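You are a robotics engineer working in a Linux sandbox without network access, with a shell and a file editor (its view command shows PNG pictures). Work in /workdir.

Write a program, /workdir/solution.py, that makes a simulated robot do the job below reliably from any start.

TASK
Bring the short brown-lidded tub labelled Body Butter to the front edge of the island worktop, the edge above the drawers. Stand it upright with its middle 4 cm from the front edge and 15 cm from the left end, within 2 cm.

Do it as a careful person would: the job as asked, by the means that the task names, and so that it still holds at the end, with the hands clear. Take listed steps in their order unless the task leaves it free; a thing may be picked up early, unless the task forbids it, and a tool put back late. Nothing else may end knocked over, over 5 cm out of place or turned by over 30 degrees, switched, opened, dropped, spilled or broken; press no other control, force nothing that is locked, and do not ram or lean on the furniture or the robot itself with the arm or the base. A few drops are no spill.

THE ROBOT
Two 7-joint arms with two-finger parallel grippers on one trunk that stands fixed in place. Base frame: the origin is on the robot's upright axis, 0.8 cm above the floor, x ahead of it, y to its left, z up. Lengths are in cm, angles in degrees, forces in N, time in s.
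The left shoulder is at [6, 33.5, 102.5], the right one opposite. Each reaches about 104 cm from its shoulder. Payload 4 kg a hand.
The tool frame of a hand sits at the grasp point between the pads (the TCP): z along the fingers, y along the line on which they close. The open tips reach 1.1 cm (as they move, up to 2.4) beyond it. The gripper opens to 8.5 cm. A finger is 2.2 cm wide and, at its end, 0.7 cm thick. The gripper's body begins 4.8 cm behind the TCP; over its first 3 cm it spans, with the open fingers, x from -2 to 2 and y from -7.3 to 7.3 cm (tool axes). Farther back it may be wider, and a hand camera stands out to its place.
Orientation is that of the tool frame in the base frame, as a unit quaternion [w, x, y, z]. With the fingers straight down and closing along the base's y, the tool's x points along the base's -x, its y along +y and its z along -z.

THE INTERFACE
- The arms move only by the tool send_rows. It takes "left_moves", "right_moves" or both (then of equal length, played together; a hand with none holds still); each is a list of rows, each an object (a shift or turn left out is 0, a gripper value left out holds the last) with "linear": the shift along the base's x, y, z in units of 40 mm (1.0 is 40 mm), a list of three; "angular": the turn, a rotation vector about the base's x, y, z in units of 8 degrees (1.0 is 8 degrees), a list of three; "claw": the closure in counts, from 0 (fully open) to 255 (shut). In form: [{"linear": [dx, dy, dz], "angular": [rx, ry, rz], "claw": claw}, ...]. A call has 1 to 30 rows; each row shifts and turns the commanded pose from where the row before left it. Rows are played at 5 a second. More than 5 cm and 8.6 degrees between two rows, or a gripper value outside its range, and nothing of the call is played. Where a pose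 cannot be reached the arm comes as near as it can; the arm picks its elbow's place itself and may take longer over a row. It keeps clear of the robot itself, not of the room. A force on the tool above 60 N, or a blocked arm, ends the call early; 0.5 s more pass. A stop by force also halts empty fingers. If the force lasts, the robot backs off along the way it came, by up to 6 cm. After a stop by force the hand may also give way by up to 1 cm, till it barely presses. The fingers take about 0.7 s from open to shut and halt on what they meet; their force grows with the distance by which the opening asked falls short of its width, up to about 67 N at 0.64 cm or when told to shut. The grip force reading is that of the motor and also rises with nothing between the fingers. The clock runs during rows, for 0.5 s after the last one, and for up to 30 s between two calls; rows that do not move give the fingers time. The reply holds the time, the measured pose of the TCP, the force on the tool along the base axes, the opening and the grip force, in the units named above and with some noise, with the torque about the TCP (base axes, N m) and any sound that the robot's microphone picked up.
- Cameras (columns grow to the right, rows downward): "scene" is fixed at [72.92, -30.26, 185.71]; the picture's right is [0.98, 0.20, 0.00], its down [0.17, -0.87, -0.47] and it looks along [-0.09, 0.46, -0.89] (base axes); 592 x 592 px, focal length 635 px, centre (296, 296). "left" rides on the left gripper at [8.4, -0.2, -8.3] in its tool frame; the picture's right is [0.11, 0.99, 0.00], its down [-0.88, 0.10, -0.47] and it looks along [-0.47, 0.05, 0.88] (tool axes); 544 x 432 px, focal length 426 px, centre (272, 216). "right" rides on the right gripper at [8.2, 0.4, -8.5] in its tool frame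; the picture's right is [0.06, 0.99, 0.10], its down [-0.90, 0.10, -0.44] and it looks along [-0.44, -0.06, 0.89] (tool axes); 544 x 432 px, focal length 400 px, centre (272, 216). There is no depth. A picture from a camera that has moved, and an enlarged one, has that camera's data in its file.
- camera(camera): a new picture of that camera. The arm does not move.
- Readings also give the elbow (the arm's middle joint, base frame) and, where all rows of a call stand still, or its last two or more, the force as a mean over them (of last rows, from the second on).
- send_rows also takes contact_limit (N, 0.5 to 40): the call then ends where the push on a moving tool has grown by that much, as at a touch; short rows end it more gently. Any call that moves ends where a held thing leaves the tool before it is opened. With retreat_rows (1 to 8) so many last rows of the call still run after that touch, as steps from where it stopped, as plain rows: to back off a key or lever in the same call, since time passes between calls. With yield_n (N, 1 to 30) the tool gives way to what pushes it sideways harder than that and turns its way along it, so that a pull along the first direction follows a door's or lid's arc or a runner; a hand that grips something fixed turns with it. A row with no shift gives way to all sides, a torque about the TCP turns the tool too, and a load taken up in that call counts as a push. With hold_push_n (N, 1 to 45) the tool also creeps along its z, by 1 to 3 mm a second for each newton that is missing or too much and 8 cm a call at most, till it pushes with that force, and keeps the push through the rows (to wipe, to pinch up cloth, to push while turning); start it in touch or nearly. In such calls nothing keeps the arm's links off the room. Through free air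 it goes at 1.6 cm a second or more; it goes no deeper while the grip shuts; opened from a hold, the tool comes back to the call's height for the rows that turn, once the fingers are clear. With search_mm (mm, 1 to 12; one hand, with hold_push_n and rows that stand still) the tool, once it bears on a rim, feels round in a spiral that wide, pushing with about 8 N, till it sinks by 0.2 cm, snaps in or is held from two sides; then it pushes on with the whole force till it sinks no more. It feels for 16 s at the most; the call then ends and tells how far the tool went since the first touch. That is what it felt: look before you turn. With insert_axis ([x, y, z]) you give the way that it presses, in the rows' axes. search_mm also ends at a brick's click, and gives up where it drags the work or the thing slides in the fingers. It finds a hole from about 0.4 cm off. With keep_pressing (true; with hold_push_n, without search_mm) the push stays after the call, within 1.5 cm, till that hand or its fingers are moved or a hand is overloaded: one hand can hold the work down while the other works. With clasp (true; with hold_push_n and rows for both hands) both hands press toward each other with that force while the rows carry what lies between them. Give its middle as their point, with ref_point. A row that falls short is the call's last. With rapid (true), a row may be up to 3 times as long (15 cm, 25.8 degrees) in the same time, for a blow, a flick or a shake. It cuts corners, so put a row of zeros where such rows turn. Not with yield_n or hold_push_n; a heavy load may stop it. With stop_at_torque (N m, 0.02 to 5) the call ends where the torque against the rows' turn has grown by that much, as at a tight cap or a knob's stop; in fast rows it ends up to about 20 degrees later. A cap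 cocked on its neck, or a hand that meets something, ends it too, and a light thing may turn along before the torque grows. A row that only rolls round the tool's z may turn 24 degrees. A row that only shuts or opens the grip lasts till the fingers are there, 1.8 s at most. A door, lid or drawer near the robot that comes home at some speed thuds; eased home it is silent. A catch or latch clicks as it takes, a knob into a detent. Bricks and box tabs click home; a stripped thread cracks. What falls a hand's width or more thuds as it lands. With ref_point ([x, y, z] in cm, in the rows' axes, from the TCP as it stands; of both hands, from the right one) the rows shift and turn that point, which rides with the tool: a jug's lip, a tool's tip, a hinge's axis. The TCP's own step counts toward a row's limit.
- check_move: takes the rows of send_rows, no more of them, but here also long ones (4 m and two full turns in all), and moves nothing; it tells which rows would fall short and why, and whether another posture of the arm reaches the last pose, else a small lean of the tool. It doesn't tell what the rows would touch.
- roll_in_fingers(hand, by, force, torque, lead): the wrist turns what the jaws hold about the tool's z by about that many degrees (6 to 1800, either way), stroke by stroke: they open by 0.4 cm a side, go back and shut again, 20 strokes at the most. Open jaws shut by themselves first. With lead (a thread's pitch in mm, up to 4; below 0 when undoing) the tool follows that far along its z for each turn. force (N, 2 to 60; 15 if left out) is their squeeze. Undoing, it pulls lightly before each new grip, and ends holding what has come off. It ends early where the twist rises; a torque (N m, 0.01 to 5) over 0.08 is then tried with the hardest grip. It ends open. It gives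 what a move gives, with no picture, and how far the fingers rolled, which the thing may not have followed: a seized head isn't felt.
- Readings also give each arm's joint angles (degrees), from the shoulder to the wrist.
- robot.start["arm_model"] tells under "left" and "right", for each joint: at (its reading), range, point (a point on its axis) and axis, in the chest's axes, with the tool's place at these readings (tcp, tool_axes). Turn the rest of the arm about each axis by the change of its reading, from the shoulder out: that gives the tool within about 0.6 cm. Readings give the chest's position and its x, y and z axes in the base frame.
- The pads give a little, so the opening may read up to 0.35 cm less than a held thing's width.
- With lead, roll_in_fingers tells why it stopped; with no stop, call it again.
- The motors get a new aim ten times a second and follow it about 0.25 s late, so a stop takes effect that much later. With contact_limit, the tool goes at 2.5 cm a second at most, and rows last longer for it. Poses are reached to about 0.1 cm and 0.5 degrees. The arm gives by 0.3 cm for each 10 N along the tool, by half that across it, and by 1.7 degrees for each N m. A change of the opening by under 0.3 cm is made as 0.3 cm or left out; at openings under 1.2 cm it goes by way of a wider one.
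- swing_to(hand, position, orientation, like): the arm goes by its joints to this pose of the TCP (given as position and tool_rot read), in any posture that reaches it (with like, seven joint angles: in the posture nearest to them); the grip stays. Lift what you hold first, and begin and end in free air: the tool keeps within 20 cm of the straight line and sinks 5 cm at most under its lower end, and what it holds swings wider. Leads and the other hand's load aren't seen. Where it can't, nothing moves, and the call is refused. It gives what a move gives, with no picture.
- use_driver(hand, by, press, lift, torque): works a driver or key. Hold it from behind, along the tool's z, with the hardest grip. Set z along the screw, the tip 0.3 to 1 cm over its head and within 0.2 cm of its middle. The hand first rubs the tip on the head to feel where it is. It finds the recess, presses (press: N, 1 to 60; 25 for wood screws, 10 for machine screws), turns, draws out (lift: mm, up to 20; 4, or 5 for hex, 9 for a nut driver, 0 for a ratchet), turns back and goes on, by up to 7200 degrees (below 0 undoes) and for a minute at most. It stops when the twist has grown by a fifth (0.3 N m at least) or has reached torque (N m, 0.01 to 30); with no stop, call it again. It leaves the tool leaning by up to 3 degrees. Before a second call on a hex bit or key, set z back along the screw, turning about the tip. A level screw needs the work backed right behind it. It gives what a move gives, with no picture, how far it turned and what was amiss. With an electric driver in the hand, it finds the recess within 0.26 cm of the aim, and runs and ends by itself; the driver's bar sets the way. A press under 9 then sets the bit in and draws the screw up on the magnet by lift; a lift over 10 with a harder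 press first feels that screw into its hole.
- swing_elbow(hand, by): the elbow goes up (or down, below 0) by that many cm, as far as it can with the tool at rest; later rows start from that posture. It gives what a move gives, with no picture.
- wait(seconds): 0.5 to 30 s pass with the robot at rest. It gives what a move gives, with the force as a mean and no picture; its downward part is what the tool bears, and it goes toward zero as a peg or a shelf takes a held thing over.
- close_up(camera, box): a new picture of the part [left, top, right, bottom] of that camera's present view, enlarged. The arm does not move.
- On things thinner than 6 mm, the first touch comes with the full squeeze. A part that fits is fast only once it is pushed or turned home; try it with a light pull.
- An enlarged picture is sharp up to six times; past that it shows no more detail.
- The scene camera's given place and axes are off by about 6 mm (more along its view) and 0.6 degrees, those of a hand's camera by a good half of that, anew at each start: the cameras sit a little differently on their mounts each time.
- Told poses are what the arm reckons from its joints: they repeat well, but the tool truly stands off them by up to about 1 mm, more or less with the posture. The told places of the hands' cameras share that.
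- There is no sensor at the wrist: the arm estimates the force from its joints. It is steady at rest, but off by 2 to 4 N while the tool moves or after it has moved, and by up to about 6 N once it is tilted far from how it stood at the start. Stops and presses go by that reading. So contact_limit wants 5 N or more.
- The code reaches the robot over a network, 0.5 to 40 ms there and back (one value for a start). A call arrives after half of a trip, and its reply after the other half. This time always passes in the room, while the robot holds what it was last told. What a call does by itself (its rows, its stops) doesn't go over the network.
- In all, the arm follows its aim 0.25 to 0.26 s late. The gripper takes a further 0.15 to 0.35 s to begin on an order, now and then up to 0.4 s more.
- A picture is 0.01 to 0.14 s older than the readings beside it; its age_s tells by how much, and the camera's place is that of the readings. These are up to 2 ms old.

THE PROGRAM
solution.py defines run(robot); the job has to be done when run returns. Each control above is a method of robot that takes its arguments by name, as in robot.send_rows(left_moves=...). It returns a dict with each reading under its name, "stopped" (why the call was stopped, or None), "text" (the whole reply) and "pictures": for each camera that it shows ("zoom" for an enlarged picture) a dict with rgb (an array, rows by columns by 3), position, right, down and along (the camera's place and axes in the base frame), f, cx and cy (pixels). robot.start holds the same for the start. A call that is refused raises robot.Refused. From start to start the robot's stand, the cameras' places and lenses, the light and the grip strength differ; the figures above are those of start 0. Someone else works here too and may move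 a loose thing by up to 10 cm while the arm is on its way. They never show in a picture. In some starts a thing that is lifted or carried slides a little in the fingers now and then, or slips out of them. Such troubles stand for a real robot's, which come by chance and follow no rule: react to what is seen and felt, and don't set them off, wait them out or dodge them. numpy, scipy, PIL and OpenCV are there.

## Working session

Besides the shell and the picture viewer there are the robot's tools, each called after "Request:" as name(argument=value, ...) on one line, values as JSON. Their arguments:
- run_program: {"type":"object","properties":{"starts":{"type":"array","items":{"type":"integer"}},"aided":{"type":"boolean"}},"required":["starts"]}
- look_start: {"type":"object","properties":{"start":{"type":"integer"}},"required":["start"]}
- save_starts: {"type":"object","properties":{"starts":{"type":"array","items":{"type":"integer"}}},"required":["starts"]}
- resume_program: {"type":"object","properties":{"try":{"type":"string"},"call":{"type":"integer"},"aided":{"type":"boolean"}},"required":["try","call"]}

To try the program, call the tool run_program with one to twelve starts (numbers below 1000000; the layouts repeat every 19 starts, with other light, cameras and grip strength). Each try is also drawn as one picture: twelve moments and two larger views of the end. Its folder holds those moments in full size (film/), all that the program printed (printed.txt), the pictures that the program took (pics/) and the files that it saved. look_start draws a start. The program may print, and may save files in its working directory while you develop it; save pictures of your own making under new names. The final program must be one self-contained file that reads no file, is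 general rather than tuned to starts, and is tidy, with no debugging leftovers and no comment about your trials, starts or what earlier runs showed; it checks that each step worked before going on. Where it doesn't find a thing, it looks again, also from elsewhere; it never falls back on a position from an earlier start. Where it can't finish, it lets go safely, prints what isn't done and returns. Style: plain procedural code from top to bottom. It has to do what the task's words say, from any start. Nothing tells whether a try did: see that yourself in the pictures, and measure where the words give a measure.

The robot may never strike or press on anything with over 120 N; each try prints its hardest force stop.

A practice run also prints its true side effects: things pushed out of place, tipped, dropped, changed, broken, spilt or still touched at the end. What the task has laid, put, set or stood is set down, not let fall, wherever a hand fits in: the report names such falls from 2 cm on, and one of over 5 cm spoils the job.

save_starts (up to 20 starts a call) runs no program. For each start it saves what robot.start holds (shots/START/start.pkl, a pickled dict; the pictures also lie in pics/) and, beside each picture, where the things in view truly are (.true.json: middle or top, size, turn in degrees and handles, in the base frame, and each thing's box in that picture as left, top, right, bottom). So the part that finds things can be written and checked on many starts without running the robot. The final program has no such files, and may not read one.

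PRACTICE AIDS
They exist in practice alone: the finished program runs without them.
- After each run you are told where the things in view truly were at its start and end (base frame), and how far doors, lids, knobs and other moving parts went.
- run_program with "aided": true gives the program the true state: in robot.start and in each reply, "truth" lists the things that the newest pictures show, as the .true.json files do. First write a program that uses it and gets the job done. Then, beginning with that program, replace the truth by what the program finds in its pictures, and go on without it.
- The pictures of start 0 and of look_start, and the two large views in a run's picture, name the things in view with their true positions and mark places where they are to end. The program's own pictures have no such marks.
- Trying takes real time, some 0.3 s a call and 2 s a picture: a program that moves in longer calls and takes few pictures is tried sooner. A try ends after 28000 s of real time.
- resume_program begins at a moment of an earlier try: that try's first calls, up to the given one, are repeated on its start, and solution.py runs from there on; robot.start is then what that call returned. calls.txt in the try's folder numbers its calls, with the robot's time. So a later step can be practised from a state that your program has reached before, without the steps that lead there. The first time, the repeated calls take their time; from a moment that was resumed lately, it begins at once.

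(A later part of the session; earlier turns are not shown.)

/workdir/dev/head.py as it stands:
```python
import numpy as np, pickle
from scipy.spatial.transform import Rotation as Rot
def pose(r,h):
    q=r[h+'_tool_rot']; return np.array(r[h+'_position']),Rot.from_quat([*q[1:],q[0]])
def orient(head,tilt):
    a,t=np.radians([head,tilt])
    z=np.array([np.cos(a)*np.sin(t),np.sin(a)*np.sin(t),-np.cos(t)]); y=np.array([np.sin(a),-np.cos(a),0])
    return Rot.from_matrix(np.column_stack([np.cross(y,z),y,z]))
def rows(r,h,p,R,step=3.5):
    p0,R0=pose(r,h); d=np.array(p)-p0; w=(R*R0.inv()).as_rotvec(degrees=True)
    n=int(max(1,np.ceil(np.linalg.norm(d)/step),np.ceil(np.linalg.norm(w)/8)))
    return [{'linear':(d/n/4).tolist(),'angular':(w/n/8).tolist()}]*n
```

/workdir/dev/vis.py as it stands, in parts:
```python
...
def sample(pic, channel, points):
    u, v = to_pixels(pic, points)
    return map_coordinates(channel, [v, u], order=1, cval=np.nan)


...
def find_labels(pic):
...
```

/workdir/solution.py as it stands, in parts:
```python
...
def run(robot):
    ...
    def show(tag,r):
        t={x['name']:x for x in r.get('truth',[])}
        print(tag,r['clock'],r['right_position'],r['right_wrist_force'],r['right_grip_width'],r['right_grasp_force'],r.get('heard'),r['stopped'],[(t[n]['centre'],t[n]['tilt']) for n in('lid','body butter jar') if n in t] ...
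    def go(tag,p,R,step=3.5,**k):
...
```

View /tmp/a.png

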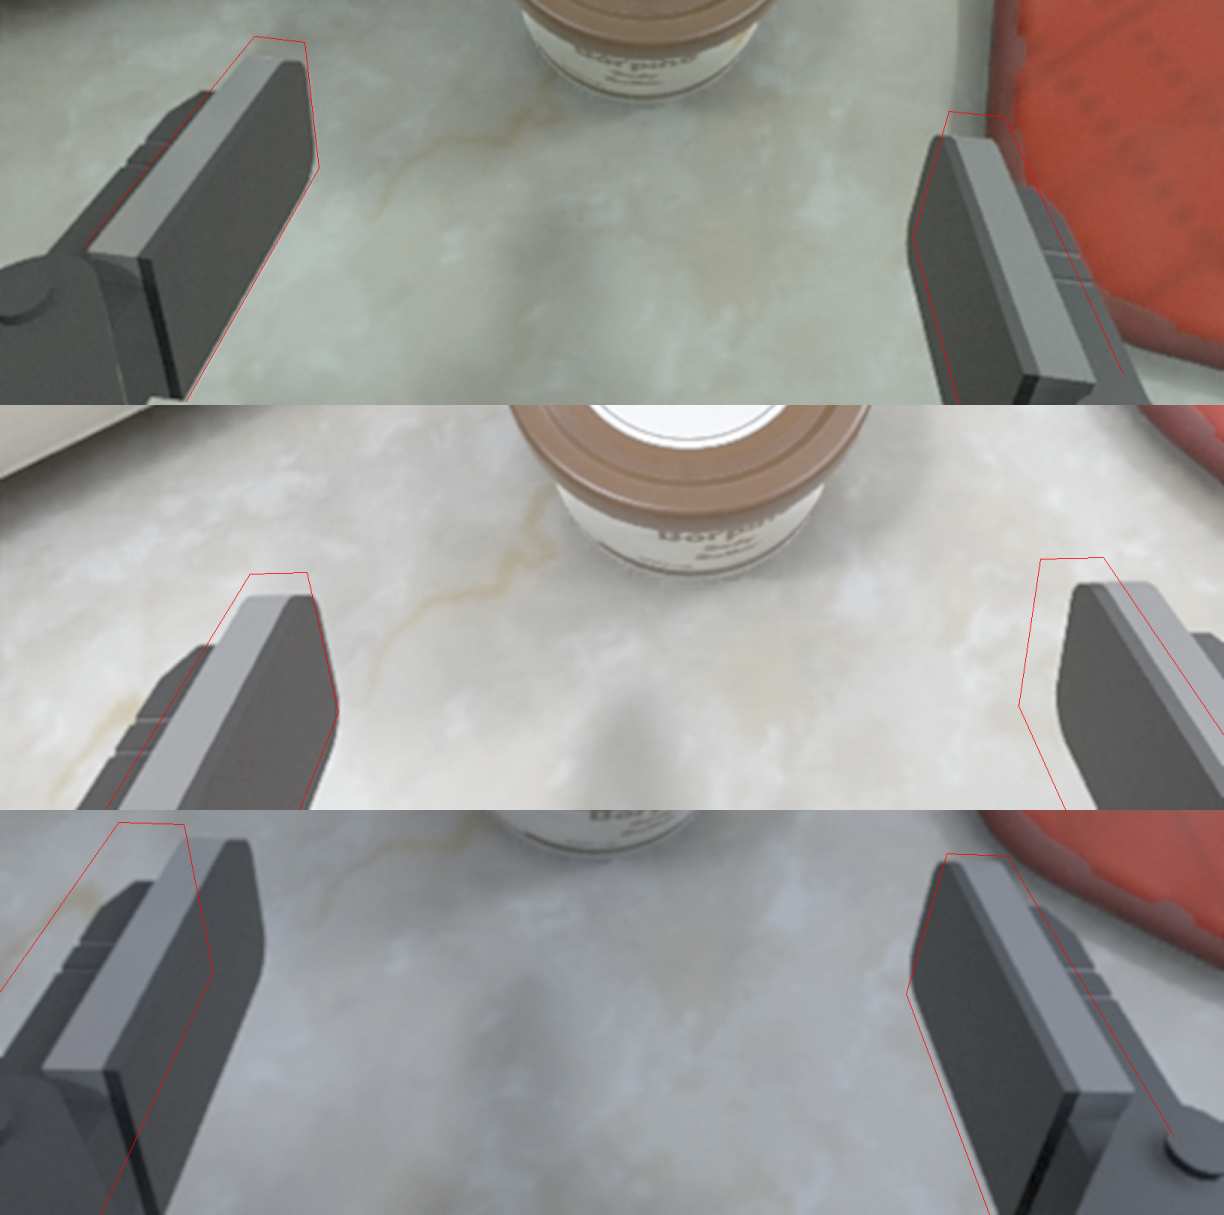

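```bash
cd /workdir; cat >> dev/vis.py <<'E'

def camera_offset(pic, position, rotation, opening, TIP=1.0):
    light = np.log(cv2.GaussianBlur(pic["rgb"].max(2).astype(np.float32), (0, 0), 0.8) + 8)
    half = opening / 2
    outline = [[-1.1, half, z, 0, -1, 0] for z in np.linspace(-1.2, 0.5, 6)]
    outline += [[x, half, TIP, 0, -1, 0] for x in np.linspace(-0.6, 0.7, 6)]
    outline += [[1.1, half + y, TIP, 0, 0, 1] for y in np.linspace(0.1, 0.5, 4)]
    outline = np.vstack([outline, np.array(outline) * [1, -1, 1, 1, -1, 1]])
    offset = np.zeros(3)
    for span, count, margin in ((1.8, 31, 0.15), (0.3, 21, 0.05)):
        ticks = np.linspace(-span, span, count)
        trials = offset + np.stack(np.meshgrid(ticks, ticks, ticks), -1).reshape(-1, 1, 3)
        outside, inside = (sample(pic, light, position + (outline[:, :3] + m * outline[:, 3:] - trials) @ rotation.as_matrix().T) for m in (margin, -margin))
        score = np.tanh(np.nan_to_num(outside - inside) / 0.6).mean(1)
        offset = trials[score.argmax(), 0]
    return offset, score.max()
E
cat > dev/t3.py <<'E'
import pickle,sys,time
sys.path.insert(0,'dev')
from vis import *
from head import pose
np.set_printoptions(precision=2,suppress=True,linewidth=200)
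for TIP in (0.9,1.1):
  for s in (0,1,3,12,13,17):
    L=pickle.load(open(f'runs/004_start{s}/log.pkl','rb'))
    O=[camera_offset(L[i]['pictures']['right'],*pose(L[i]['state'],'right'),L[i]['state']['right_grip_width'],TIP) for i in (1,2,3,5)]
    o=O[2][0]; E=[]
    for i in (3,5,7):
        p=L[i]['pictures']['right']; f=find_labels(p)[0]; P,Q=pose(L[i]['state'],'right')
        T=np.array([x for x in L[i]['truth'] if x['name']=='lid'][0]['centre'])+[0,0,.25]
        E.append(p['position']+Q.apply(o)+f[1]*2.21/f[2]-T)
    print(s,*[f'{a}{b:.2f}' for a,b in O],'|',*E)
E
python3 dev/t3.py
```

```text
0 [ 0.18  0.12 -0.27]0.58 [ 0.15  0.09 -0.27]0.63 [ 0.15  0.09 -0.3 ]0.69 [ 0.12  0.09 -0.27]0.68 | [-0.24 -0.13  0.33] [-0.2  -0.11  0.23] [-0.14 -0.06  0.11]
1 [-0.27 -0.21  0.21]0.47 [-0.18 -0.21  0.18]0.50 [-0.24 -0.21  0.18]0.53 [-0.24 -0.24  0.21]0.54 | [-0.18 -0.15  0.39] [-0.14 -0.17  0.27] [-0.15 -0.1   0.16]
3 [ 0.15  0.06 -0.03]0.59 [ 0.12  0.12 -0.03]0.71 [ 0.12  0.12 -0.03]0.55 [ 0.12  0.12 -0.03]0.64 | [-0.18 -0.19 -0.01] [-0.09 -0.22  0.08] [-0.12 -0.11 -0.02]
12 [ 0.09 -0.06 -0.45]0.55 [ 0.09 -0.09 -0.51]0.62 [ 0.09 -0.09 -0.51]0.67 [ 0.12 -0.09 -0.54]0.61 | [-0.31 -0.    0.2 ] [-0.25 -0.03  0.13] [-0.19 -0.05  0.02]
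13 [ 0.54 -0.36 -1.02]0.57 [ 0.48 -0.33 -1.08]0.65 [ 0.51 -0.36 -1.05]0.68 [ 0.48 -0.33 -1.05]0.70 | [-0.27 -0.07  0.34] [-0.19 -0.05  0.2 ] [-0.11 -0.04  0.12]
17 [ 0.06  0.   -0.12]0.56 [ 0.06  0.   -0.12]0.63 [ 0.03  0.03 -0.09]0.70 [ 0.   -0.03 -0.12]0.70 | [-0.21 -0.13  0.3 ] [-0.15 -0.11  0.21] [-0.13 -0.06  0.14]
0 [ 0.18  0.12 -0.06]0.59 [ 0.15  0.09 -0.06]0.64 [ 0.15  0.09 -0.09]0.69 [ 0.12  0.09 -0.06]0.68 | [-0.08 -0.06  0.21] [-0.05 -0.04  0.11] [ 0.02  0.01 -0.01]
1 [ 0.03 -0.21  0.42]0.45 [ 0.06 -0.21  0.36]0.49 [-0.3  -0.21  0.39]0.53 [-0.27 -0.24  0.39]0.54 | [-0.05 -0.1   0.22] [-0.01 -0.12  0.1 ] [-0.02 -0.04 -0.01]
3 [0.12 0.06 0.15]0.56 [0.12 0.12 0.15]0.71 [0.12 0.12 0.15]0.54 [0.12 0.12 0.18]0.64 | [-0.04 -0.13 -0.11] [ 0.05 -0.16 -0.03] [ 0.02 -0.05 -0.13]
12 [ 0.06 -0.06 -0.27]0.52 [ 0.09 -0.09 -0.3 ]0.62 [ 0.09 -0.09 -0.3 ]0.67 [ 0.12 -0.09 -0.33]0.61 | [-0.15  0.06  0.08] [-0.09  0.04  0.01] [-0.03  0.02 -0.1 ]
13 [ 0.51 -0.36 -0.84]0.57 [ 0.48 -0.33 -0.87]0.66 [ 0.51 -0.36 -0.84]0.68 [ 0.48 -0.33 -0.84]0.70 | [-0.11 -0.    0.22] [-0.03  0.01  0.08] [ 0.05  0.02 -0.  ]
17 [0.06 0.   0.06]0.56 [0.06 0.   0.06]0.63 [0.03 0.03 0.09]0.70 [ 0.   -0.03  0.09]0.70 | [-0.07 -0.07  0.2 ] [-0.01 -0.05  0.11] [ 0.   -0.01  0.04]
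```

```bash
cd /workdir; cat > dev/main.py <<'E'
"""Stand the Body Butter tub near the front left corner of the island worktop.

The right hand measures the corner and the tub with its camera, takes the tub
from a slant, carries it low over the worktop and sets it down by touch.
Lengths are in cm and angles in degrees, in the base frame.
"""
import cv2
import numpy as np
from scipy.ndimage import map_coordinates
from scipy.spatial.transform import Rotation

FROM_FRONT = 4.0
FROM_LEFT = 15.0
TOLERANCE = 2.0
CLOSE_ENOUGH = 0.8        # a tub farther from the goal than this is set again
ATTEMPTS = 8

USUAL_WORKTOP_HEIGHT = 90.0   # first guesses, to aim the camera that measures them
USUAL_LABEL_RADIUS = 2.2
LID_PER_LABEL = 1.62      # the lid's diameter over that of its white label

GRIP_DEPTH = 0.8          # TCP below the label: the pads lie flat on the lid's rim
GRIP_FORCE = 25.0
GRIP_TILTS = (55, 62, 68)     # from straight down; flatter, the hand meets the worktop
CARRY_HEIGHT = 2.5
FULL_OPENING = 8.5

RIGHT_SHOULDER = np.array([6.0, -33.5, 102.5])
LEFT_HAND_ASIDE = np.array([35.0, 41.0, 118.0])
UP = np.array([0.0, 0.0, 1.0])


# ---------------------------------------------------------------- geometry

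def level(heading):
    """Horizontal unit vector, or vectors, at a heading."""
    angle = np.radians(heading)
    return np.stack([np.cos(angle), np.sin(angle), np.zeros_like(angle)], axis=-1)


def slant(heading, tilt):
    """Tool rotation with the jaws level, the camera on top and the fingers tilted ahead."""
    z = level(heading) * np.sin(np.radians(tilt)) - UP * np.cos(np.radians(tilt))
    y = level(heading - 90)
    return Rotation.from_matrix(np.column_stack([np.cross(y, z), y, z]))


def ahead_of(rotation):
    """The level direction in which a slanted tool points."""
    return np.cross(UP, rotation.apply([0, 1, 0]))


def rays(picture, pixels):
    """Sight lines through pixels, each scaled so that it sinks by 1."""
    u = (pixels[:, :1] + 0.5 - picture["cx"]) / picture["f"]
    v = (pixels[:, 1:] + 0.5 - picture["cy"]) / picture["f"]
    lines = picture["along"] + u * picture["right"] + v * picture["down"]
    return lines / np.maximum(-lines[:, 2:], 1e-3)


def sample(picture, channel, points):
    """A channel's values where points in the room appear; NaN outside the picture."""
    offsets = points - picture["position"]
    scale = picture["f"] / np.maximum(offsets @ picture["along"], 1e-6)
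    columns = picture["cx"] - 0.5 + scale * (offsets @ picture["right"])
    rows = picture["cy"] - 0.5 + scale * (offsets @ picture["down"])
    return map_coordinates(channel, [rows, columns], order=1, cval=np.nan)


def fit_circle(points):
    """Middle, radius and relative roughness of a level circle, outliers left out."""
    keep = np.ones(len(points), bool)
    for _ in range(3):
        xy = points[keep, :2]
        x, y, rest = np.linalg.lstsq(np.c_[2 * xy, np.ones(len(xy))], (xy ** 2).sum(1), rcond=None)[0]
        radius = np.sqrt(max(rest + x * x + y * y, 1e-12))
        errors = np.abs(np.hypot(points[:, 0] - x, points[:, 1] - y) - radius)
        keep = errors <= 3 * np.median(errors) + 1e-9
    return np.array([x, y, -1.0]), radius, np.percentile(errors, 80) / radius


def fit_line(x, y, valid):
    """Slope and offset of the nearly flat line that most points share, or None."""
    slopes, offsets = np.meshgrid(np.linspace(-0.12, 0.12, 49), np.linspace(-2.5, 2.5, 51))
    near = valid & (np.abs(slopes.reshape(-1, 1) * x + offsets.reshape(-1, 1) - y) < 0.2)
    keep = near[near.sum(1).argmax()]
    return np.polyfit(x[keep], y[keep], 1) if keep.mean() > 0.35 else None


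# ---------------------------------------------------------------- pictures

def log_light(channel):
    """Smoothed log brightness, so that contrasts don't depend on the exposure."""
    return np.log(cv2.GaussianBlur(channel.astype(np.float32), (0, 0), 0.9) + 8)


def ringed_disc(picture, channels, ray, size):
    """If brown surrounds this light disc: a score and the disc's exact ray and size."""
    spokes = level(np.arange(0.0, 360.0, 5.0))
    radii = np.linspace(1.3, 0.75, 56)
    points = picture["position"] + ray + size * radii[:, None, None] * spokes
    colours = np.stack([sample(picture, channel, points) for channel in channels], axis=-1)
    seen = np.isfinite(colours).all(axis=(0, 2))
    if seen.mean() < 0.3:
        return None
    colours, spokes = colours[:, seen], spokes[seen]
    colours = colours / np.median(colours[radii < 0.88], axis=(0, 1))
    red, green, blue = np.median(colours[radii > 1.15], axis=0).T
    brown = (blue < 0.62) & (red > 1.25 * blue) & (red > 1.12 * green) & (red < 2.6 * green)
    if brown.mean() < 0.7:
        return None
    profiles = colours[:, brown, 2] - (1 + blue[brown]) / 2
    edge = radii[(profiles > 0).argmax(axis=0)] + 0.005
    ray, size, roughness = fit_circle(ray + size * edge[:, None] * spokes[brown])
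    return (brown.mean() - roughness, ray, size) if roughness < 0.05 else None


def see_label(picture):
    """Find the round white label on the brown lid.

    Gives (eye, reach), or None: the label's middle is eye + reach * its radius.
    """
    channels = cv2.split(cv2.GaussianBlur(picture["rgb"].astype(np.float32), (0, 0), 0.7) + 1)
    last_pixel = np.array(channels[2].shape[::-1]) - 1
    eye = np.array(picture["position"])
    best_score, best = 0.0, None
    for threshold in np.geomspace(30, 225, 14):
        mask = (channels[2] > threshold).astype(np.uint8)
        for contour in cv2.findContours(mask, cv2.RETR_LIST, cv2.CHAIN_APPROX_NONE)[0]:
            outline = contour[:, 0]
            outline = outline[((outline > 0) & (outline < last_pixel)).all(axis=1)]
            if len(outline) < 35:
                continue
            ray, size, roughness = fit_circle(rays(picture, outline))
            disc = ringed_disc(picture, channels, ray, size) if roughness < 0.08 else None
            if disc is None:
                continue
            score, ray, size = disc
            height = eye[2] - USUAL_LABEL_RADIUS / size
            if score > best_score and abs(height - USUAL_WORKTOP_HEIGHT - 5) < 20:
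                best_score, best = score, (eye, ray / size)
    return best


def roughly_see_corner(picture, light, near, span, leg):
    """The light right-angled corner that points at the robot, in the plane of `near`."""
    cell = 0.5
    ticks = np.arange(-span, span + leg, cell)
    cells = int(leg / cell)
    best_score, best = 0.6, None
    for heading in np.arange(-90.0, 0.0, 1.5):
        grid = near + ticks[:, None, None] * level(heading) + ticks[:, None] * level(heading + 90)
        plan = sample(picture, light, grid)
        edges = []
        for axis in (0, 1):
            rise = np.nan_to_num(np.roll(plan, -2, 1 - axis) - np.roll(plan, 2, 1 - axis))
            total = np.cumsum(np.clip(rise / 0.4, -1, 1), axis)
            edges.append((np.roll(total, -cells, axis) - total)[2:-cells, 2:-cells] / cells)
        scores = np.minimum(*edges) + 0.2 * np.maximum(*edges)
        i, j = np.unravel_index(scores.argmax(), scores.shape)
        if scores[i, j] > best_score:
            best_score, best = scores[i, j], (grid[i + 2, j + 2], heading)
    return best


def see_corner(picture, near, span, leg):
    """The worktop's corner in the plane of `near` and its front edge's heading, or None.

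    It is sought within `span` of `near`, from `leg` cm of each of its edges.
    """
    light = log_light(picture["rgb"][..., 2])
    rough = roughly_see_corner(picture, light, near, span, leg)
    if rough is None:
        return None
    corner, heading = rough
    stations = np.arange(2.5, leg, 0.25)
    across = np.arange(-2.5, 2.5, 0.05)
    for _ in range(2):
        along, inward = level(heading), level(heading + 90)
        lines = []
        for way, normal in ((along, inward), (inward, along)):
            strip = sample(picture, light, corner + stations[:, None, None] * way + across[:, None] * normal)
            rise = np.nan_to_num(strip[:, 6:] - strip[:, :-6])
            lines.append(fit_line(stations, across[3:-3][rise.argmax(axis=1)], rise.max(axis=1) > 0.08))
        front, end = lines
        if front is None or end is None:
            return None
        corner = corner + front[1] * inward + end[1] * along
        heading += np.degrees(front[0] - end[0]) / 2
    return corner, heading


def see_camera_error(picture, position, rotation, opening):
    """How far the hand's camera sits off its told place (tool axes), or None.

    The outline of the dark open pads, whose place is known, is fitted to the picture.
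    """
    light = log_light(picture["rgb"].max(axis=2))
    half = opening / 2
    pad = np.array([[(-1.1, half, z), (0, -1, 0)] for z in np.linspace(-1.2, 0.5, 6)]
                   + [[(x, half, 1.1), (0, -1, 0)] for x in np.linspace(-0.6, 0.7, 6)]
                   + [[(1.1, half + y, 1.1), (0, 0, 1)] for y in np.linspace(0.1, 0.5, 4)])
    both = np.concatenate([pad, pad * [1, -1, 1]])
    points, outward = both[:, 0], both[:, 1]
    axes = rotation.as_matrix().T
    error = np.zeros(3)
    for span, count, margin in ((1.8, 31, 0.15), (0.3, 21, 0.05)):
        ticks = np.linspace(-span, span, count)
        trials = error + np.stack(np.meshgrid(ticks, ticks, ticks), axis=-1).reshape(-1, 1, 3)
        outside = sample(picture, light, position + (points + margin * outward - trials) @ axes)
        inside = sample(picture, light, position + (points - margin * outward - trials) @ axes)
        scores = np.tanh(np.nan_to_num(outside - inside) / 0.6).mean(axis=1)
        error = trials[scores.argmax(), 0]
    return error if scores.max() > 0.3 else None


# ---------------------------------------------------------------- the hand
# `state` holds the newest readings and the camera's error.

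def tool_pose(state):
    w, x, y, z = state["right_tool_rot"]
    return np.array(state["right_position"]), Rotation.from_quat([x, y, z, w])


def straight_rows(shift, turn, step):
    count = int(np.ceil(max(np.linalg.norm(shift) / step, np.linalg.norm(turn) / 8, 1)))
    return [{"linear": (shift / count / 4).tolist(), "angular": (turn / count / 8).tolist()}] * count


def rows_to(state, position, rotation, step):
    here, facing = tool_pose(state)
    return straight_rows(position - here, (rotation * facing.inv()).as_rotvec(degrees=True), step)


def move(robot, state, position, rotation, step=3.0, **options):
    """Move the right hand in a straight line; tell whether it got there unstopped."""
    rows = rows_to(state, position, rotation, step)
    for first in range(0, len(rows), 30):
        state.update(robot.send_rows(right_moves=rows[first:first + 30], **options))
        if state["stopped"]:
            return False
    return np.linalg.norm(tool_pose(state)[0] - position) < 0.7


def set_opening(robot, state, opening):
    claw = round(255 * (1 - min(opening / FULL_OPENING, 1)))
    state.update(robot.send_rows(right_moves=[{"claw": claw}, {"claw": claw}]))


def holds(state, width):
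    return state["right_grasp_force"] > 5 and abs(state["right_grip_width"] - width) < 0.45


def hand_picture(robot, state):
    """A new picture from the right hand, with the camera's place corrected."""
    picture = dict(robot.camera(camera="right")["pictures"]["right"])
    picture["position"] = picture["position"] + tool_pose(state)[1].apply(state["camera_error"])
    return picture


def scene_picture(robot):
    return robot.camera(camera="scene")["pictures"]["scene"]


def look_from(robot, state, position, rotation):
    """Go to a place in free air and take a picture there."""
    move(robot, state, position, rotation)
    if state["stopped"]:
        raise RuntimeError(f"the arm met something on its way ({state['stopped']})")
    return hand_picture(robot, state)


def label_middle(picture, radius=USUAL_LABEL_RADIUS):
    sight = see_label(picture)
    return None if sight is None else sight[0] + sight[1] * radius


# ---------------------------------------------------------------- the steps

def put_left_hand_aside(robot, state):
    shift = LEFT_HAND_ASIDE - state["left_position"]
    state.update(robot.send_rows(left_moves=straight_rows(shift, np.zeros(3), 3.0)))
    if state["stopped"]:
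        raise RuntimeError("the left hand could not make room")


def find_corner(robot, state):
    """The corner, roughly: by the scene camera, else by the hand from several places."""
    ahead = np.array([55.0, 0.0, USUAL_WORKTOP_HEIGHT])
    found = see_corner(scene_picture(robot), ahead, 45, 25)
    for aside in (0, 15, -15):
        if found is None:
            picture = look_from(robot, state, ahead + [-10, aside, 28], slant(20, 30))
            found = see_corner(picture, ahead, 45, 15)
    if found is None:
        raise RuntimeError("the worktop's corner was not found")
    return found


def calibrate_camera(robot, state, corner, heading):
    """Find the camera's error from the fingertips, seen against the light worktop."""
    for along, inward in ((22, 12), (26, 16), (18, 10)):
        spot = corner + along * level(heading) + inward * level(heading + 90) + 22 * UP
        picture = look_from(robot, state, spot, slant(heading + 80, 50))
        error = see_camera_error(picture, *tool_pose(state), state["right_grip_width"])
        if error is not None:
            state["camera_error"] = error
            return
    print("The fingertips were not made out; the camera's told place is used.")


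def measure_corner(robot, state, corner, heading):
    """The corner's place and height, from two views straight down along the front edge."""
    along, inward = level(heading), level(heading + 90)
    for height, tilt, turn in ((24, 24, 90), (26, 20, 70), (20, 28, 60)):
        eyes, lines, headings = [], [], []
        for station in (3, 15):
            spot = corner + station * along - 2 * inward + height * UP
            picture = look_from(robot, state, spot, slant(heading + turn, tilt))
            found = see_corner(picture, corner, 10, 16)
            if found is not None:
                eye = picture["position"]
                eyes.append(eye)
                lines.append(found[0] - eye)
                headings.append(found[1])
        if len(eyes) < 2:
            continue
        lengths = np.linalg.lstsq(np.c_[lines[0], -lines[1]], eyes[1] - eyes[0], rcond=None)[0]
        first, second = np.array(eyes) + lengths[:, None] * lines
        agree = np.linalg.norm(first - second) < 0.6 and abs(headings[0] - headings[1]) < 2
        if agree and np.linalg.norm(first - corner) < 8:
            return (first + second) / 2, np.mean(headings)
    raise RuntimeError("the worktop's corner could not be measured")


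def find_tub(robot, state, corner, heading):
    """The label's middle, roughly: by the scene camera, else by the hand from several places."""
    label = label_middle(scene_picture(robot))
    for along, inward, turn, tilt in ((25, 5, 65, 60), (12, -5, 85, 45), (40, 0, 75, 55), (25, 10, 75, 75)):
        if label is None:
            spot = corner + along * level(heading) + inward * level(heading + 90) + 24 * UP
            label = label_middle(look_from(robot, state, spot, slant(heading + turn, tilt)))
    if label is None:
        raise RuntimeError("the tub was not found standing on the worktop")
    return label


def grip_rotation(robot, state, label):
    """The steepest slant, pointing away from the shoulder, at which the hand reaches the tub."""
    x, y, _ = label - RIGHT_SHOULDER
    heading = np.degrees(np.arctan2(y, x))
    for tilt in GRIP_TILTS:
        rotation = slant(heading, tilt)
        rows = rows_to(state, label - GRIP_DEPTH * UP + 0.5 * level(heading), rotation, 4.5)
        if "fall short" not in robot.check_move(right_moves=rows)["text"]:
            break
    return rotation


def close_in(robot, state, label):
    """Come up to the tub, above its height, and measure it from two distances.

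    Gives the label's middle, its radius and the tool's rotation, or None if the
    tub is lost from sight. Views that disagree mean that it was moved meanwhile.
    """
    for _ in range(4):
        rotation = grip_rotation(robot, state, label)
        ahead = ahead_of(rotation)
        far = see_label(look_from(robot, state, label - 13 * ahead + 14 * UP, rotation))
        if far is None:
            return None
        aimed, label = label, far[0] + far[1] * USUAL_LABEL_RADIUS
        if np.linalg.norm(label - aimed) > 4:
            continue
        near = see_label(look_from(robot, state, label - 5 * ahead + 3 * UP, rotation))
        if near is None:
            continue
        baseline, closer = near[0] - far[0], far[1] - near[1]
        radius = baseline @ closer / (closer @ closer)
        if np.linalg.norm(baseline - radius * closer) < 0.5 and abs(radius / USUAL_LABEL_RADIUS - 1) < 0.12:
            return near[0] + near[1] * radius, radius, rotation
        label = near[0] + near[1] * USUAL_LABEL_RADIUS
    return None


def take_tub(robot, state, label, radius, rotation):
    """Put the pads beside the lid's rim and squeeze step by step; tell whether it is held.

    The rim overhangs, so fingers that closed on the body under it would prise the lid off.
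    """
    if not move(robot, state, label - GRIP_DEPTH * UP, rotation, step=1.0, contact_limit=8):
        return False
    seen = label_middle(hand_picture(robot, state), radius)
    if seen is None or np.linalg.norm(seen - GRIP_DEPTH * UP - tool_pose(state)[0]) > 0.9:
        return False
    width = 2 * radius * LID_PER_LABEL
    for squeeze in (0.1, 0.45, 0.8, 1.15):
        set_opening(robot, state, width - squeeze)
        if state["right_grasp_force"] > GRIP_FORCE or state["right_grip_width"] < width - 0.45:
            break
    return holds(state, width)


def carry_tub(robot, state, goal, radius, rotation):
    """Lift the tub and bring it over the goal; stop short where it slips."""
    width = 2 * radius * LID_PER_LABEL
    lifted = tool_pose(state)[0] + CARRY_HEIGHT * UP
    if not move(robot, state, lifted, rotation, step=0.8):
        return
    for _ in range(8):
        if not holds(state, width):
            return
        here = tool_pose(state)[0]
        seen = label_middle(hand_picture(robot, state), radius)
        if seen is None or np.linalg.norm(seen - GRIP_DEPTH * UP - here) > 1.3:
            return
        way = (goal - seen) * [1, 1, 0]
        distance = np.linalg.norm(way)
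        if distance < 0.25:
            return
        target = here + way * min(1, 15 / distance)
        target[2] = lifted[2]
        if not move(robot, state, target, rotation, step=1.5):
            return


def set_down(robot, state, rotation, grip_height):
    """Lower a held tub until the worktop bears it."""
    for _ in range(3):
        here = tool_pose(state)[0]
        move(robot, state, np.array([*here[:2], grip_height - 2.0]), rotation, step=0.3, contact_limit=6)
        if tool_pose(state)[0][2] < grip_height + 0.4 or here[2] - tool_pose(state)[0][2] < 0.25:
            return


def let_go(robot, state, rotation):
    """Open the fingers and draw them back and up, clear of the tub."""
    set_opening(robot, state, FULL_OPENING)
    if state["right_grip_width"] < FULL_OPENING - 0.3:
        state.update(robot.wait(seconds=1.5))
    if state["right_grip_width"] < FULL_OPENING - 0.3:
        raise RuntimeError("the fingers did not open")
    ahead = ahead_of(rotation)
    move(robot, state, tool_pose(state)[0] - 2 * ahead + 4 * UP, rotation, step=1.0)
    move(robot, state, tool_pose(state)[0] - 11 * ahead + 11 * UP, rotation)


def bring_tub(robot, state):
    """Do the job; give the tub's last measured distance from the goal."""
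    put_left_hand_aside(robot, state)
    corner, heading = find_corner(robot, state)
    calibrate_camera(robot, state, corner, heading)
    corner, heading = measure_corner(robot, state, corner, heading)
    goal = corner + FROM_LEFT * level(heading) + FROM_FRONT * level(heading + 90)
    print("Goal:", goal.round(1))

    for attempts_left in range(ATTEMPTS, -1, -1):
        label = label_middle(hand_picture(robot, state))
        if label is None:
            label = find_tub(robot, state, corner, heading)
        found = close_in(robot, state, label)
        if found is None:
            continue
        label, radius, rotation = found
        miss = np.linalg.norm((label - goal)[:2])
        if miss < CLOSE_ENOUGH or attempts_left == 0:
            return miss
        if take_tub(robot, state, label, radius, rotation):
            grip_height = tool_pose(state)[0][2]
            carry_tub(robot, state, goal, radius, rotation)
            if state["right_grasp_force"] > 5:
                set_down(robot, state, rotation, grip_height)
        let_go(robot, state, rotation)
    raise RuntimeError("the tub could not be measured from close by")


def run(robot):
    state = dict(robot.start, camera_error=np.zeros(3))
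    try:
        miss = bring_tub(robot, state)
        verdict = "Done" if miss < TOLERANCE else "Not done"
        print(f"{verdict}: the tub stands {miss:.1f} cm from its goal.")
    except (RuntimeError, robot.Refused) as trouble:
        print(f"Not done, the tub is not at its goal: {trouble}.")
    position, rotation = tool_pose(state)
    move(robot, state, position - 8 * ahead_of(rotation) + 12 * UP, rotation)
E
cat > dev/wrap.py <<'E'

_run=run
def run(robot):
    import pickle
    T={}; ev=[]; hist=[]
    class W:
        start=robot.start; Refused=robot.Refused
        def __getattr__(s,n):
            def f(**k):
                r=getattr(robot,n)(**k)
                for t in r.pop('truth',[]): T[t['name']]=t
                j=T.get('lid',{})
                hist.append((n,{a:b for a,b in k.items() if 'moves' not in a},r.get('clock'),r.get('right_position'),r.get('right_wrist_force'),r.get('right_grip_width'),r.get('right_grasp_force'),r.get('heard'),(r['stopped'] or '')[:90],j.get('centre'),j.get('tilt'),r.get('right_joint angles') or r['text'][:60]))
                return r
            return f
    G={}
    for name in ('measure_corner','close_in','take_tub','see_camera_error','carry_tub','set_down','find_tub'):
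        def mk(name,fn):
            def g(*a,**k):
                o=fn(*a,**k); G.setdefault(name,[]).append(o); hist.append(('==',name,str(o)[:80])); return o
            return g
        globals()[name]=mk(name,globals()[name])
    try: _run(W())
    finally: open('hist.txt','w').write('\n'.join(' '.join(str(x) for x in h if x not in (None,'',{})) for h in hist))
    c,h=G['measure_corner'][0]
    s=f"cam {G['see_camera_error'][-1].round(2)} r {[round(float(o[1]),2) if o else None for o in G['close_in']]} takes {[int(x) for x in G['take_tub']]}"
    if 'electric hot plate' in T:
        hp=T['electric hot plate']; y=np.clip(h,hp['yaw']-.5,hp['yaw']+.5)
        g=np.array(hp['centre'])-11.2*level(y)-37.7*level(y+90); g[2]=hp['foot_top_z'][0]+.05
        A=np.array([level(y),level(y+90),UP])
        s+=f" goalerr {(A@(c+15*level(h)+4*level(h+90)-g)).round(2)} FINAL {(A@(T['lid']['centre']-g)).round(2)[:2]}"
    print(s)
E
cat dev/main.py dev/wrap.py > solution.py; python3 -c "
import solution as s,pickle,numpy as np
p=pickle.load(open('shots/0/start.pkl','rb'))['pictures']['scene']
print(p['position']+s.rays(p,np.array([[150,192],[475,5.]]))*186.5, s.label_middle(p))"
```

```text
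[[ -6.32794512  97.03704781  -0.79      ]
 [102.49269489 221.60892176  -0.79      ]] [93.54451703  0.2484951  96.3836686 ]
```

Request:
run_program(starts=[0,1,2,4,5,6], aided=true)

```text
start 0: the program ran to its end; ended at 47 s after 39 calls; force stops 0; side effects: none; picture: runs/005_start0/film.png
truly, at the start (base frame, cm): body butter jar middle [92.2, 0.9, 92.6], turned -50.0 degrees
truly, at the end (base frame, cm): body butter jar middle [60.1, 4.5, 92.6], turned -50.0 degrees; lid middle [60.1, 4.5, 95.0], turned -50.0 degrees
truly, parts that move: hot plate dial turns from 0 (shut) to 165 (open) degrees: 0 at the start, 0 to 0 on the way, 0 at the end
Goal: [60.1  4.6 89.9]
Done: the tub stands 0.1 cm from its goal.
cam [ 0.15  0.09 -0.03] r [2.24, 2.26] takes [1] goalerr [ 0.12  0.29 -0.24] FINAL [0.16 0.17]

start 1: the program ran to its end; ended at 48 s after 40 calls; force stops 0; side effects: none; picture: runs/005_start1/film.png
truly, at the start (base frame, cm): 
truly, at the end (base frame, cm): body butter jar middle [63.1, 9.4, 92.7], turned -39.0 degrees; lid middle [63.1, 9.4, 95.1], turned -39.0 degrees
truly, parts that move: hot plate dial turns from 0 (shut) to 165 (open) degrees: 0 at the start, 0 to 0 on the way, 0 at the end
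Goal: [63.2  9.3 90.4]
Done: the tub stands 0.1 cm from its goal.
cam [-0.24 -0.21  0.39] r [2.25, 2.23] takes [1] goalerr [0.41 0.18 0.04] FINAL [0.28 0.16]

start 2: the program ran to its end; ended at 84 s after 75 calls; force stops 0; side effects: none; picture: runs/005_start2/film.png
truly, at the start (base frame, cm): body butter jar middle [88.2, 3.4, 93.3], turned -40.0 degrees
truly, at the end (base frame, cm): body butter jar middle [54.2, 6.7, 93.3], turned -33.0 degrees; lid middle [54.2, 6.7, 95.6], turned -33.0 degrees
truly, parts that move: hot plate dial turns from 0 (shut) to 165 (open) degrees: 0 at the start, 0 to 0 on the way, 0 at the end
Goal: [54.2  6.7 90.6]
Done: the tub stands 0.1 cm from its goal.
cam [ 0.09 -0.09  0.81] r [2.28, 2.24, 2.25, 2.24] takes [1, 1, 1] goalerr [-0.2  -0.04 -0.24] FINAL [-0.23 -0.05]

start 4: the program ran to its end; ended at 47 s after 39 calls; force stops 0; side effects: none; picture: runs/005_start4/film.png
truly, at the start (base frame, cm): body butter jar middle [90.9, 1.6, 92.6], turned -50.0 degrees
truly, at the end (base frame, cm): body butter jar middle [59.6, 4.2, 92.6], turned -49.0 degrees; lid middle [59.6, 4.2, 95.0], turned -49.0 degrees
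truly, parts that move: hot plate dial turns from 0 (shut) to 165 (open) degrees: 0 at the start, 0 to 0 on the way, 0 at the end; scale power button slides from 0 (shut) to 2 (open) mm: -0 at the start, -0 to -0 on the way, -0 at the end
Goal: [59.6  4.2 89.9]
Done: the tub stands 0.0 cm from its goal.
cam [ 0.   -0.42  0.36] r [2.24, 2.23] takes [1] goalerr [-0.06  0.1  -0.36] FINAL [-0.07  0.04]

start 5: the program ran to its end; ended at 47 s after 39 calls; force stops 0; side effects: none; picture: runs/005_start5/film.png
truly, at the start (base frame, cm): body butter jar middle [87.3, -0.6, 92.7], turned -44.0 degrees; hot plate dial middle [84.6, 14.8, 97.0], turned to 0.0 degrees (shut 0.0, open 165.0)
truly, at the end (base frame, cm): body butter jar middle [53.7, 4.9, 92.7], turned -44.0 degrees; lid middle [53.7, 4.9, 95.1], turned -44.0 degrees
truly, parts that move: hot plate dial turns from 0 (shut) to 165 (open) degrees: 0 at the start, 0 to 0 on the way, 0 at the end; scale power button slides from 0 (shut) to 2 (open) mm: -0 at the start, -0 to -0 on the way, -0 at the end
Goal: [53.7  5.  90.1]
Done: the tub stands 0.1 cm from its goal.
cam [ 0.54 -0.33 -0.36] r [2.25, 2.22] takes [1] goalerr [-0.41  0.28 -0.2 ] FINAL [-0.4  0.2]

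start 6: the program crashed; ended at 19 s after 17 calls; force stops 0; side effects: none; picture: runs/005_start6/film.png
truly, at the start (base frame, cm): 
truly, at the end (base frame, cm): 
truly, parts that move: hot plate dial turns from 0 (shut) to 165 (open) degrees: 0 at the start, 0 to 0 on the way, 0 at the end
Not done, the tub is not at its goal: the worktop's corner could not be measured.
Traceback (most recent call last):
  File "solution.py", line 511, in run
    c,h=G['measure_corner'][0]
        ~^^^^^^^^^^^^^^^^^^
KeyError: 'measure_corner'
```

```bash
cd /workdir; sed -n '/close_in/,$p' runs/005_start2/hist.txt | grep -v check_move | sed 's/ \[[^]]*,[^]]*,[^]]*,[^]]*,[^]]*,[^]]*,[^]]*\]$//; s/send_rows/sr/' | head -48| cut -c1-200; grep -v camera runs/005_start6/hist.txt | cut -c1-170; cd runs/005_start6/pics; ls *.png | tr '\n' ' '; python3 -c "
import cv2,glob,numpy as np
f=sorted(glob.glob('*right.png'))[-6:]
I=[cv2.imread(x) for x in f]
cv2.imwrite('/tmp/a.png',cv2.resize(np.vstack([np.hstack(I[::2]),np.hstack(I[1::2])]),None,fx=.8,fy=.8,interpolation=cv2.INTER_AREA))"
```

```text
== close_in (array([88.27681057,  3.5737043 , 95.52321767]), np.float64(2.276546685917946), 
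sr {'contact_limit': 8} 19.3 [88.35, 3.59, 94.72] [2.2, -0.5, 2.0] 8.53 0.1 [88.2, 3.4, 95.6] 0
camera {'camera': 'right'} [88.2, 3.4, 95.6] 0 taken
sr 20.7 [88.37, 3.68, 94.71] [1.9, -0.3, 2.5] 7.33 0.1 [88.1, 3.5, 95.6] 0
sr 21.6 [88.36, 3.67, 94.73] [1.9, -0.2, 2.5] 7.12 17.9 [88.1, 3.5, 95.6] 0
sr 22.7 [88.35, 3.67, 94.74] [1.6, -0.2, 2.6] 7.12 39.3 [88.1, 3.5, 95.6] 0
== take_tub True
sr 24.5 [88.35, 3.6, 97.21] [0.6, 2.3, -0.3] 7.12 37.7 [88.1, 3.5, 96.3] 0
camera {'camera': 'right'} [88.1, 3.5, 96.3] 0 taken
== carry_tub None
sr {'contact_limit': 6} 26.2 [88.4, 3.63, 96.57] [0.1, 0.9, 2.3] 7.12 37.8 stopped in row 5 (right hand): the force on the tool changed by as much as was asked; the  [88.2, 3.5, 95.6] 0
sr {'contact_limit': 6} 27.5 [88.35, 3.61, 96.57] [0.3, 0.7, 2.5] 7.12 37.5 stopped in row 4 (right hand): the force on the tool changed by as much as was asked; the  [88.1, 3.5, 95.6] 0
== set_down None
sr 28.9 [88.35, 3.61, 96.56] [0.3, 0.9, 1.9] 8.53 0.1 [88.1, 3.5, 95.6] 0
sr 30.5 [86.5, 2.77, 100.54] [1.8, 0.5, 0.4] 8.53 0.0 [88.1, 3.5, 95.6] 0
sr 32.4 [76.49, -1.74, 111.51] [1.5, 0.2, 2.5] 8.53 0.1 [88.1, 3.5, 95.6] 0
camera {'camera': 'right'} [88.1, 3.5, 95.6] 0 taken
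sr 33.4 [75.97, -1.89, 110.31] [0.8, -0.2, 1.4] 8.53 0.1 [88.1, 3.5, 95.6] 0
camera {'camera': 'right'} [88.1, 3.5, 95.6] 0 taken
sr 35.1 [83.32, 1.44, 99.18] [1.9, 1.6, 1.1] 8.53 0.1 [88.1, 3.5, 95.6] 0
camera {'camera': 'right'} [88.1, 3.5, 95.6] 0 taken
== close_in (array([88.15936738,  3.59889232, 95.7159041 ]), np.float64(2.2414781569467372),
sr {'contact_limit': 8} 38.5 [88.1, 3.62, 94.94] [0.7, 0.6, 1.5] 8.53 0.0 [88.1, 3.5, 95.6] 0
camera {'camera': 'right'} [88.1, 3.5, 95.6] 0 taken
sr 39.9 [88.11, 3.6, 94.9] [0.6, 0.4, 1.5] 7.2 0.0 [88.1, 3.5, 95.6] 0
sr 40.8 [88.1, 3.59, 94.92] [0.5, 0.2, 2.0] 7.12 19.9 [88.1, 3.6, 95.6] 0
sr 42.0 [88.09, 3.59, 94.93] [0.4, 0.0, 1.6] 7.12 46.0 [88.1, 3.6, 95.6] 0
== take_tub True
sr 44.0 [88.17, 3.6, 97.38] [1.8, 1.5, 0.6] 7.08 39.1 [88.2, 3.6, 95.9] 0
camera {'camera': 'right'} [88.2, 3.6, 95.9] 0 taken
== carry_tub None
sr {'contact_limit': 6} 45.5 [88.15, 3.6, 97.06] [1.0, 1.3, 2.3] 7.08 39.7 stopped in row 5 (right hand): the force on the tool changed by as much as was asked; the  [88.2, 3.6, 95.6] 0
sr {'contact_limit': 6} 46.9 [88.15, 3.59, 97.06] [0.9, 1.2, 2.7] 7.08 40.0 stopped in row 4 (right hand): the force on the tool changed by as much as was asked; the  [88.2, 3.6, 95.6] 0
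== set_down None
sr 48.2 [88.16, 3.59, 97.08] [1.0, 1.3, 2.7] 8.53 0.1 [88.2, 3.6, 95.6] 0
sr 49.7 [86.24, 2.75, 101.06] [2.1, 0.8, 1.5] 8.53 0.0 [88.2, 3.6, 95.6] 0
sr 51.6 [76.29, -1.83, 112.07] [1.8, 0.9, 1.4] 8.53 0.0 [88.2, 3.6, 95.6] 0
camera {'camera': 'right'} [88.2, 3.6, 95.6] 0 taken
sr 52.6 [76.04, -1.67, 110.2] [2.0, 1.8, 2.4] 8.53 0.0 [88.2, 3.6, 95.6] 0
camera {'camera': 'right'} [88.2, 3.6, 95.6] 0 taken
sr 54.3 [83.34, 1.57, 99.16] [2.3, 0.6, 1.1] 8.53 0.0 [88.2, 3.6, 95.6] 0
camera {'camera': 'right'} [88.2, 3.6, 95.6] 0 taken
== close_in (array([88.22213789,  3.72427949, 95.71508797]), np.float64(2.2457424345498262),
sr {'contact_limit': 8} 57.8 [88.13, 3.75, 94.9] [0.7, 0.5, 2.1] 8.53 0.0 [88.2, 3.6, 95.6] 0
camera {'camera': 'right'} [88.2, 3.6, 95.6] 0 taken
sr 59.2 [88.13, 3.74, 94.93] [1.0, 0.5, 2.4] 7.25 0.0 [88.2, 3.7, 95.6] 0
sr 60.1 [88.13, 3.73, 94.93] [0.7, 0.4, 2.6] 7.03 19.8 [88.1, 3.7, 95.6] 0
sr 61.1 [88.14, 3.78, 94.94] [0.9, 1.1, 1.8] 7.03 45.9 [88.2, 3.8, 95.6] 0
send_rows 2.8 [36.45, -9.28, 116.31] [-0.3, 0.0, -1.1] 8.52 0.0 [33.8, 10.2, -5.0, 73.7, 0.9, 96.2, 141.4]
send_rows 7.3 [70.17, 15.93, 111.98] [0.4, -1.4, -3.3] 8.52 0.1 [91.9, 9.4, 95.3] 0 [46.1, 38.7, 23.1, 59.6, -34.6, 37.1, 26.6]
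send_rows 9.8 [46.44, 16.67, 114.0] [0.0, -1.9, -2.6] 8.52 0.0 [91.9, 9.4, 95.3] 0 [65.6, 29.4, 29.3, 57.4, -18.1, 72.3, 10.7]
send_rows 11.4 [56.08, 9.19, 113.96] [-0.8, -1.2, -0.6] 8.52 0.0 [91.9, 9.4, 95.3] 0 [50.2, 32.6, 28.5, 51.8, -24.6, 76.7, 24.2]
send_rows 13.2 [46.5, 16.73, 116.03] [1.2, -1.6, -1.3] 8.52 0.0 [91.9, 9.4, 95.3] 0 [67.3, 35.7, 34.8, 42.1, -16.5, 86.7, -11.6]
send_rows 14.7 [56.05, 9.22, 116.06] [0.0, 0.7, -2.3] 8.52 0.0 [91.9, 9.4, 95.3] 0 [53.8, 37.0, 35.0, 39.7, -21.7, 87.1, 0.7]
send_rows 16.5 [46.56, 16.61, 109.99] [-0.5, -1.1, -1.4] 8.52 0.0 [91.9, 9.4, 95.3] 0 [80.6, 32.3, 42.1, 65.5, -9.8, 63.5, -24.1]
send_rows 17.8 [56.02, 9.28, 109.93] [-0.3, -0.4, -1.6] 8.52 0.1 [91.9, 9.4, 95.3] 0 [65.8, 32.3, 39.8, 64.7, -15.3, 62.3, -10.0]
send_rows 19.4 [48.57, 6.28, 121.93] [-0.9, 0.2, -2.9] 8.52 0.1 [91.9, 9.4, 95.3] 0 [73.0, 21.8, 41.7, 58.0, -7.3, 78.2, -15.5]
000_left.png 000_right.png 000_scene.png 002_scene.png 004_right.png 007_right.png 009_right.png 011_right.png 013_right.png 016_right.png 018_right.png 
```

View /tmp/a.png

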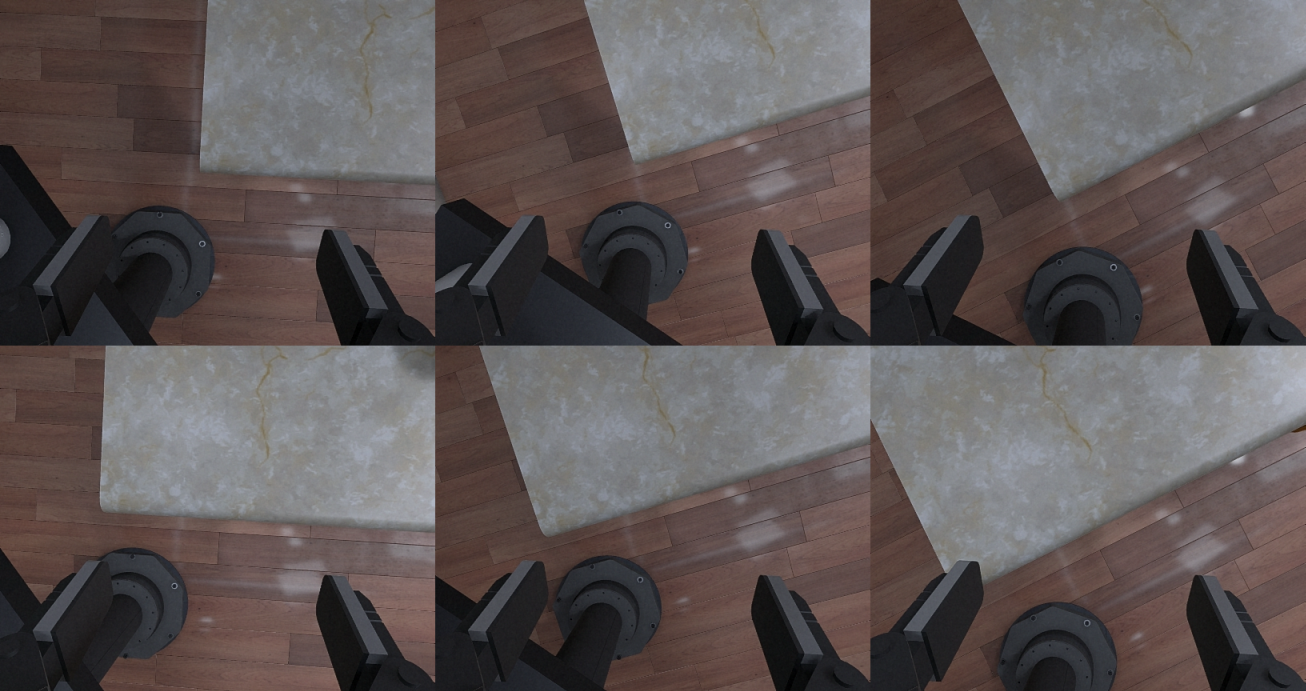

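```bash
cd /workdir; cat > dev/util.py <<'E'
import json,glob,re,cv2,numpy as np,pickle
np.set_printoptions(precision=2,suppress=True,linewidth=220)
def load(f):
    p={k:(np.array(v) if isinstance(v,list) else v) for k,v in json.load(open(f[:-4]+'.json')).items()}
    p['rgb']=cv2.imread(f)[...,::-1].copy(); return p
E
cat > dev/t4.py <<'E'
from util import *
import main as m
for s in (6,1,0):
    d=f'runs/005_start{s}/pics/'
    c,h=m.see_corner(load(d+'000_scene.png'),np.array([55,0,90.]),45,25)
    for n in ('007','009'):
        p=load(d+n+'_right.png'); print(s,n,m.see_corner(p,c,10,16))
    pts=c+np.arange(3,16,.25)[:,None,None]*m.level(h)+np.arange(-2,2,.25)[:,None]*m.level(h+90)
    for k in range(3): print(np.median(m.sample(p,p['rgb'][...,k].astype('f'),pts),0).round().astype(int))
R=[]
for s in (6,1,0,2):
    p=load(f'runs/005_start{s}/pics/009_right.png'); r,g,b=[m.log_light(p['rgb'][...,k]) for k in range(3)]
    R.append(np.hstack([np.clip(200+(f-np.median(f[50:120,250:400]))*130,0,255)[60:330] for f in (b,3*b-2*r,1.5*b+2*g-2.7*r)]))
cv2.imwrite('/tmp/a.png',cv2.resize(np.vstack(R),None,fx=.7,fy=.7,interpolation=cv2.INTER_AREA))
E
python3 dev/t4.py
```

```text
6 007 (array([44.09, 18.41, 90.  ]), np.float64(-38.314728080781784))
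6 009 (array([44.92, 19.89, 90.  ]), np.float64(-38.45106592192186))
[107 107 105 105 102 101  98 106 118 126 130 133 135 138 137 137]
[ 85  86  85  85  83  83  94 108 121 129 133 135 139 141 140 140]
[ 80  80  79  79  77  77  94 109 123 133 136 137 143 145 145 143]
1 007 (array([49.2 , 15.55, 90.  ]), np.float64(-38.859611459232624))
1 009 (array([48.84, 15.56, 90.  ]), np.float64(-38.145718551386295))
[131 128 128 125 131 149 148 145 144 145 140 142 160 175 184 190]
[ 94  91  93  90  99 115 115 113 113 113 113 138 161 174 185 189]
[ 87  86  86  84  90 104 104 103 102 103 103 131 157 173 183 183]
0 007 (array([46.08, 11.42, 90.  ]), np.float64(-41.14009110369407))
0 009 (array([46.15, 11.39, 90.  ]), np.float64(-41.08415029575939))
[ 71  70  72  82  83  81  82  95 106 112 116 119 122 124 123 123]
[ 57  56  59  69  71  70  80 101 114 119 125 127 131 134 132 132]
[ 42  42  44  51  52  52  67  90 102 108 113 115 118 121 119 118][ WARN:0@0.899] global loadsave.cpp:1063 imwrite_ Unsupported depth image for selected encoder is fallbacked to CV_8U.
```

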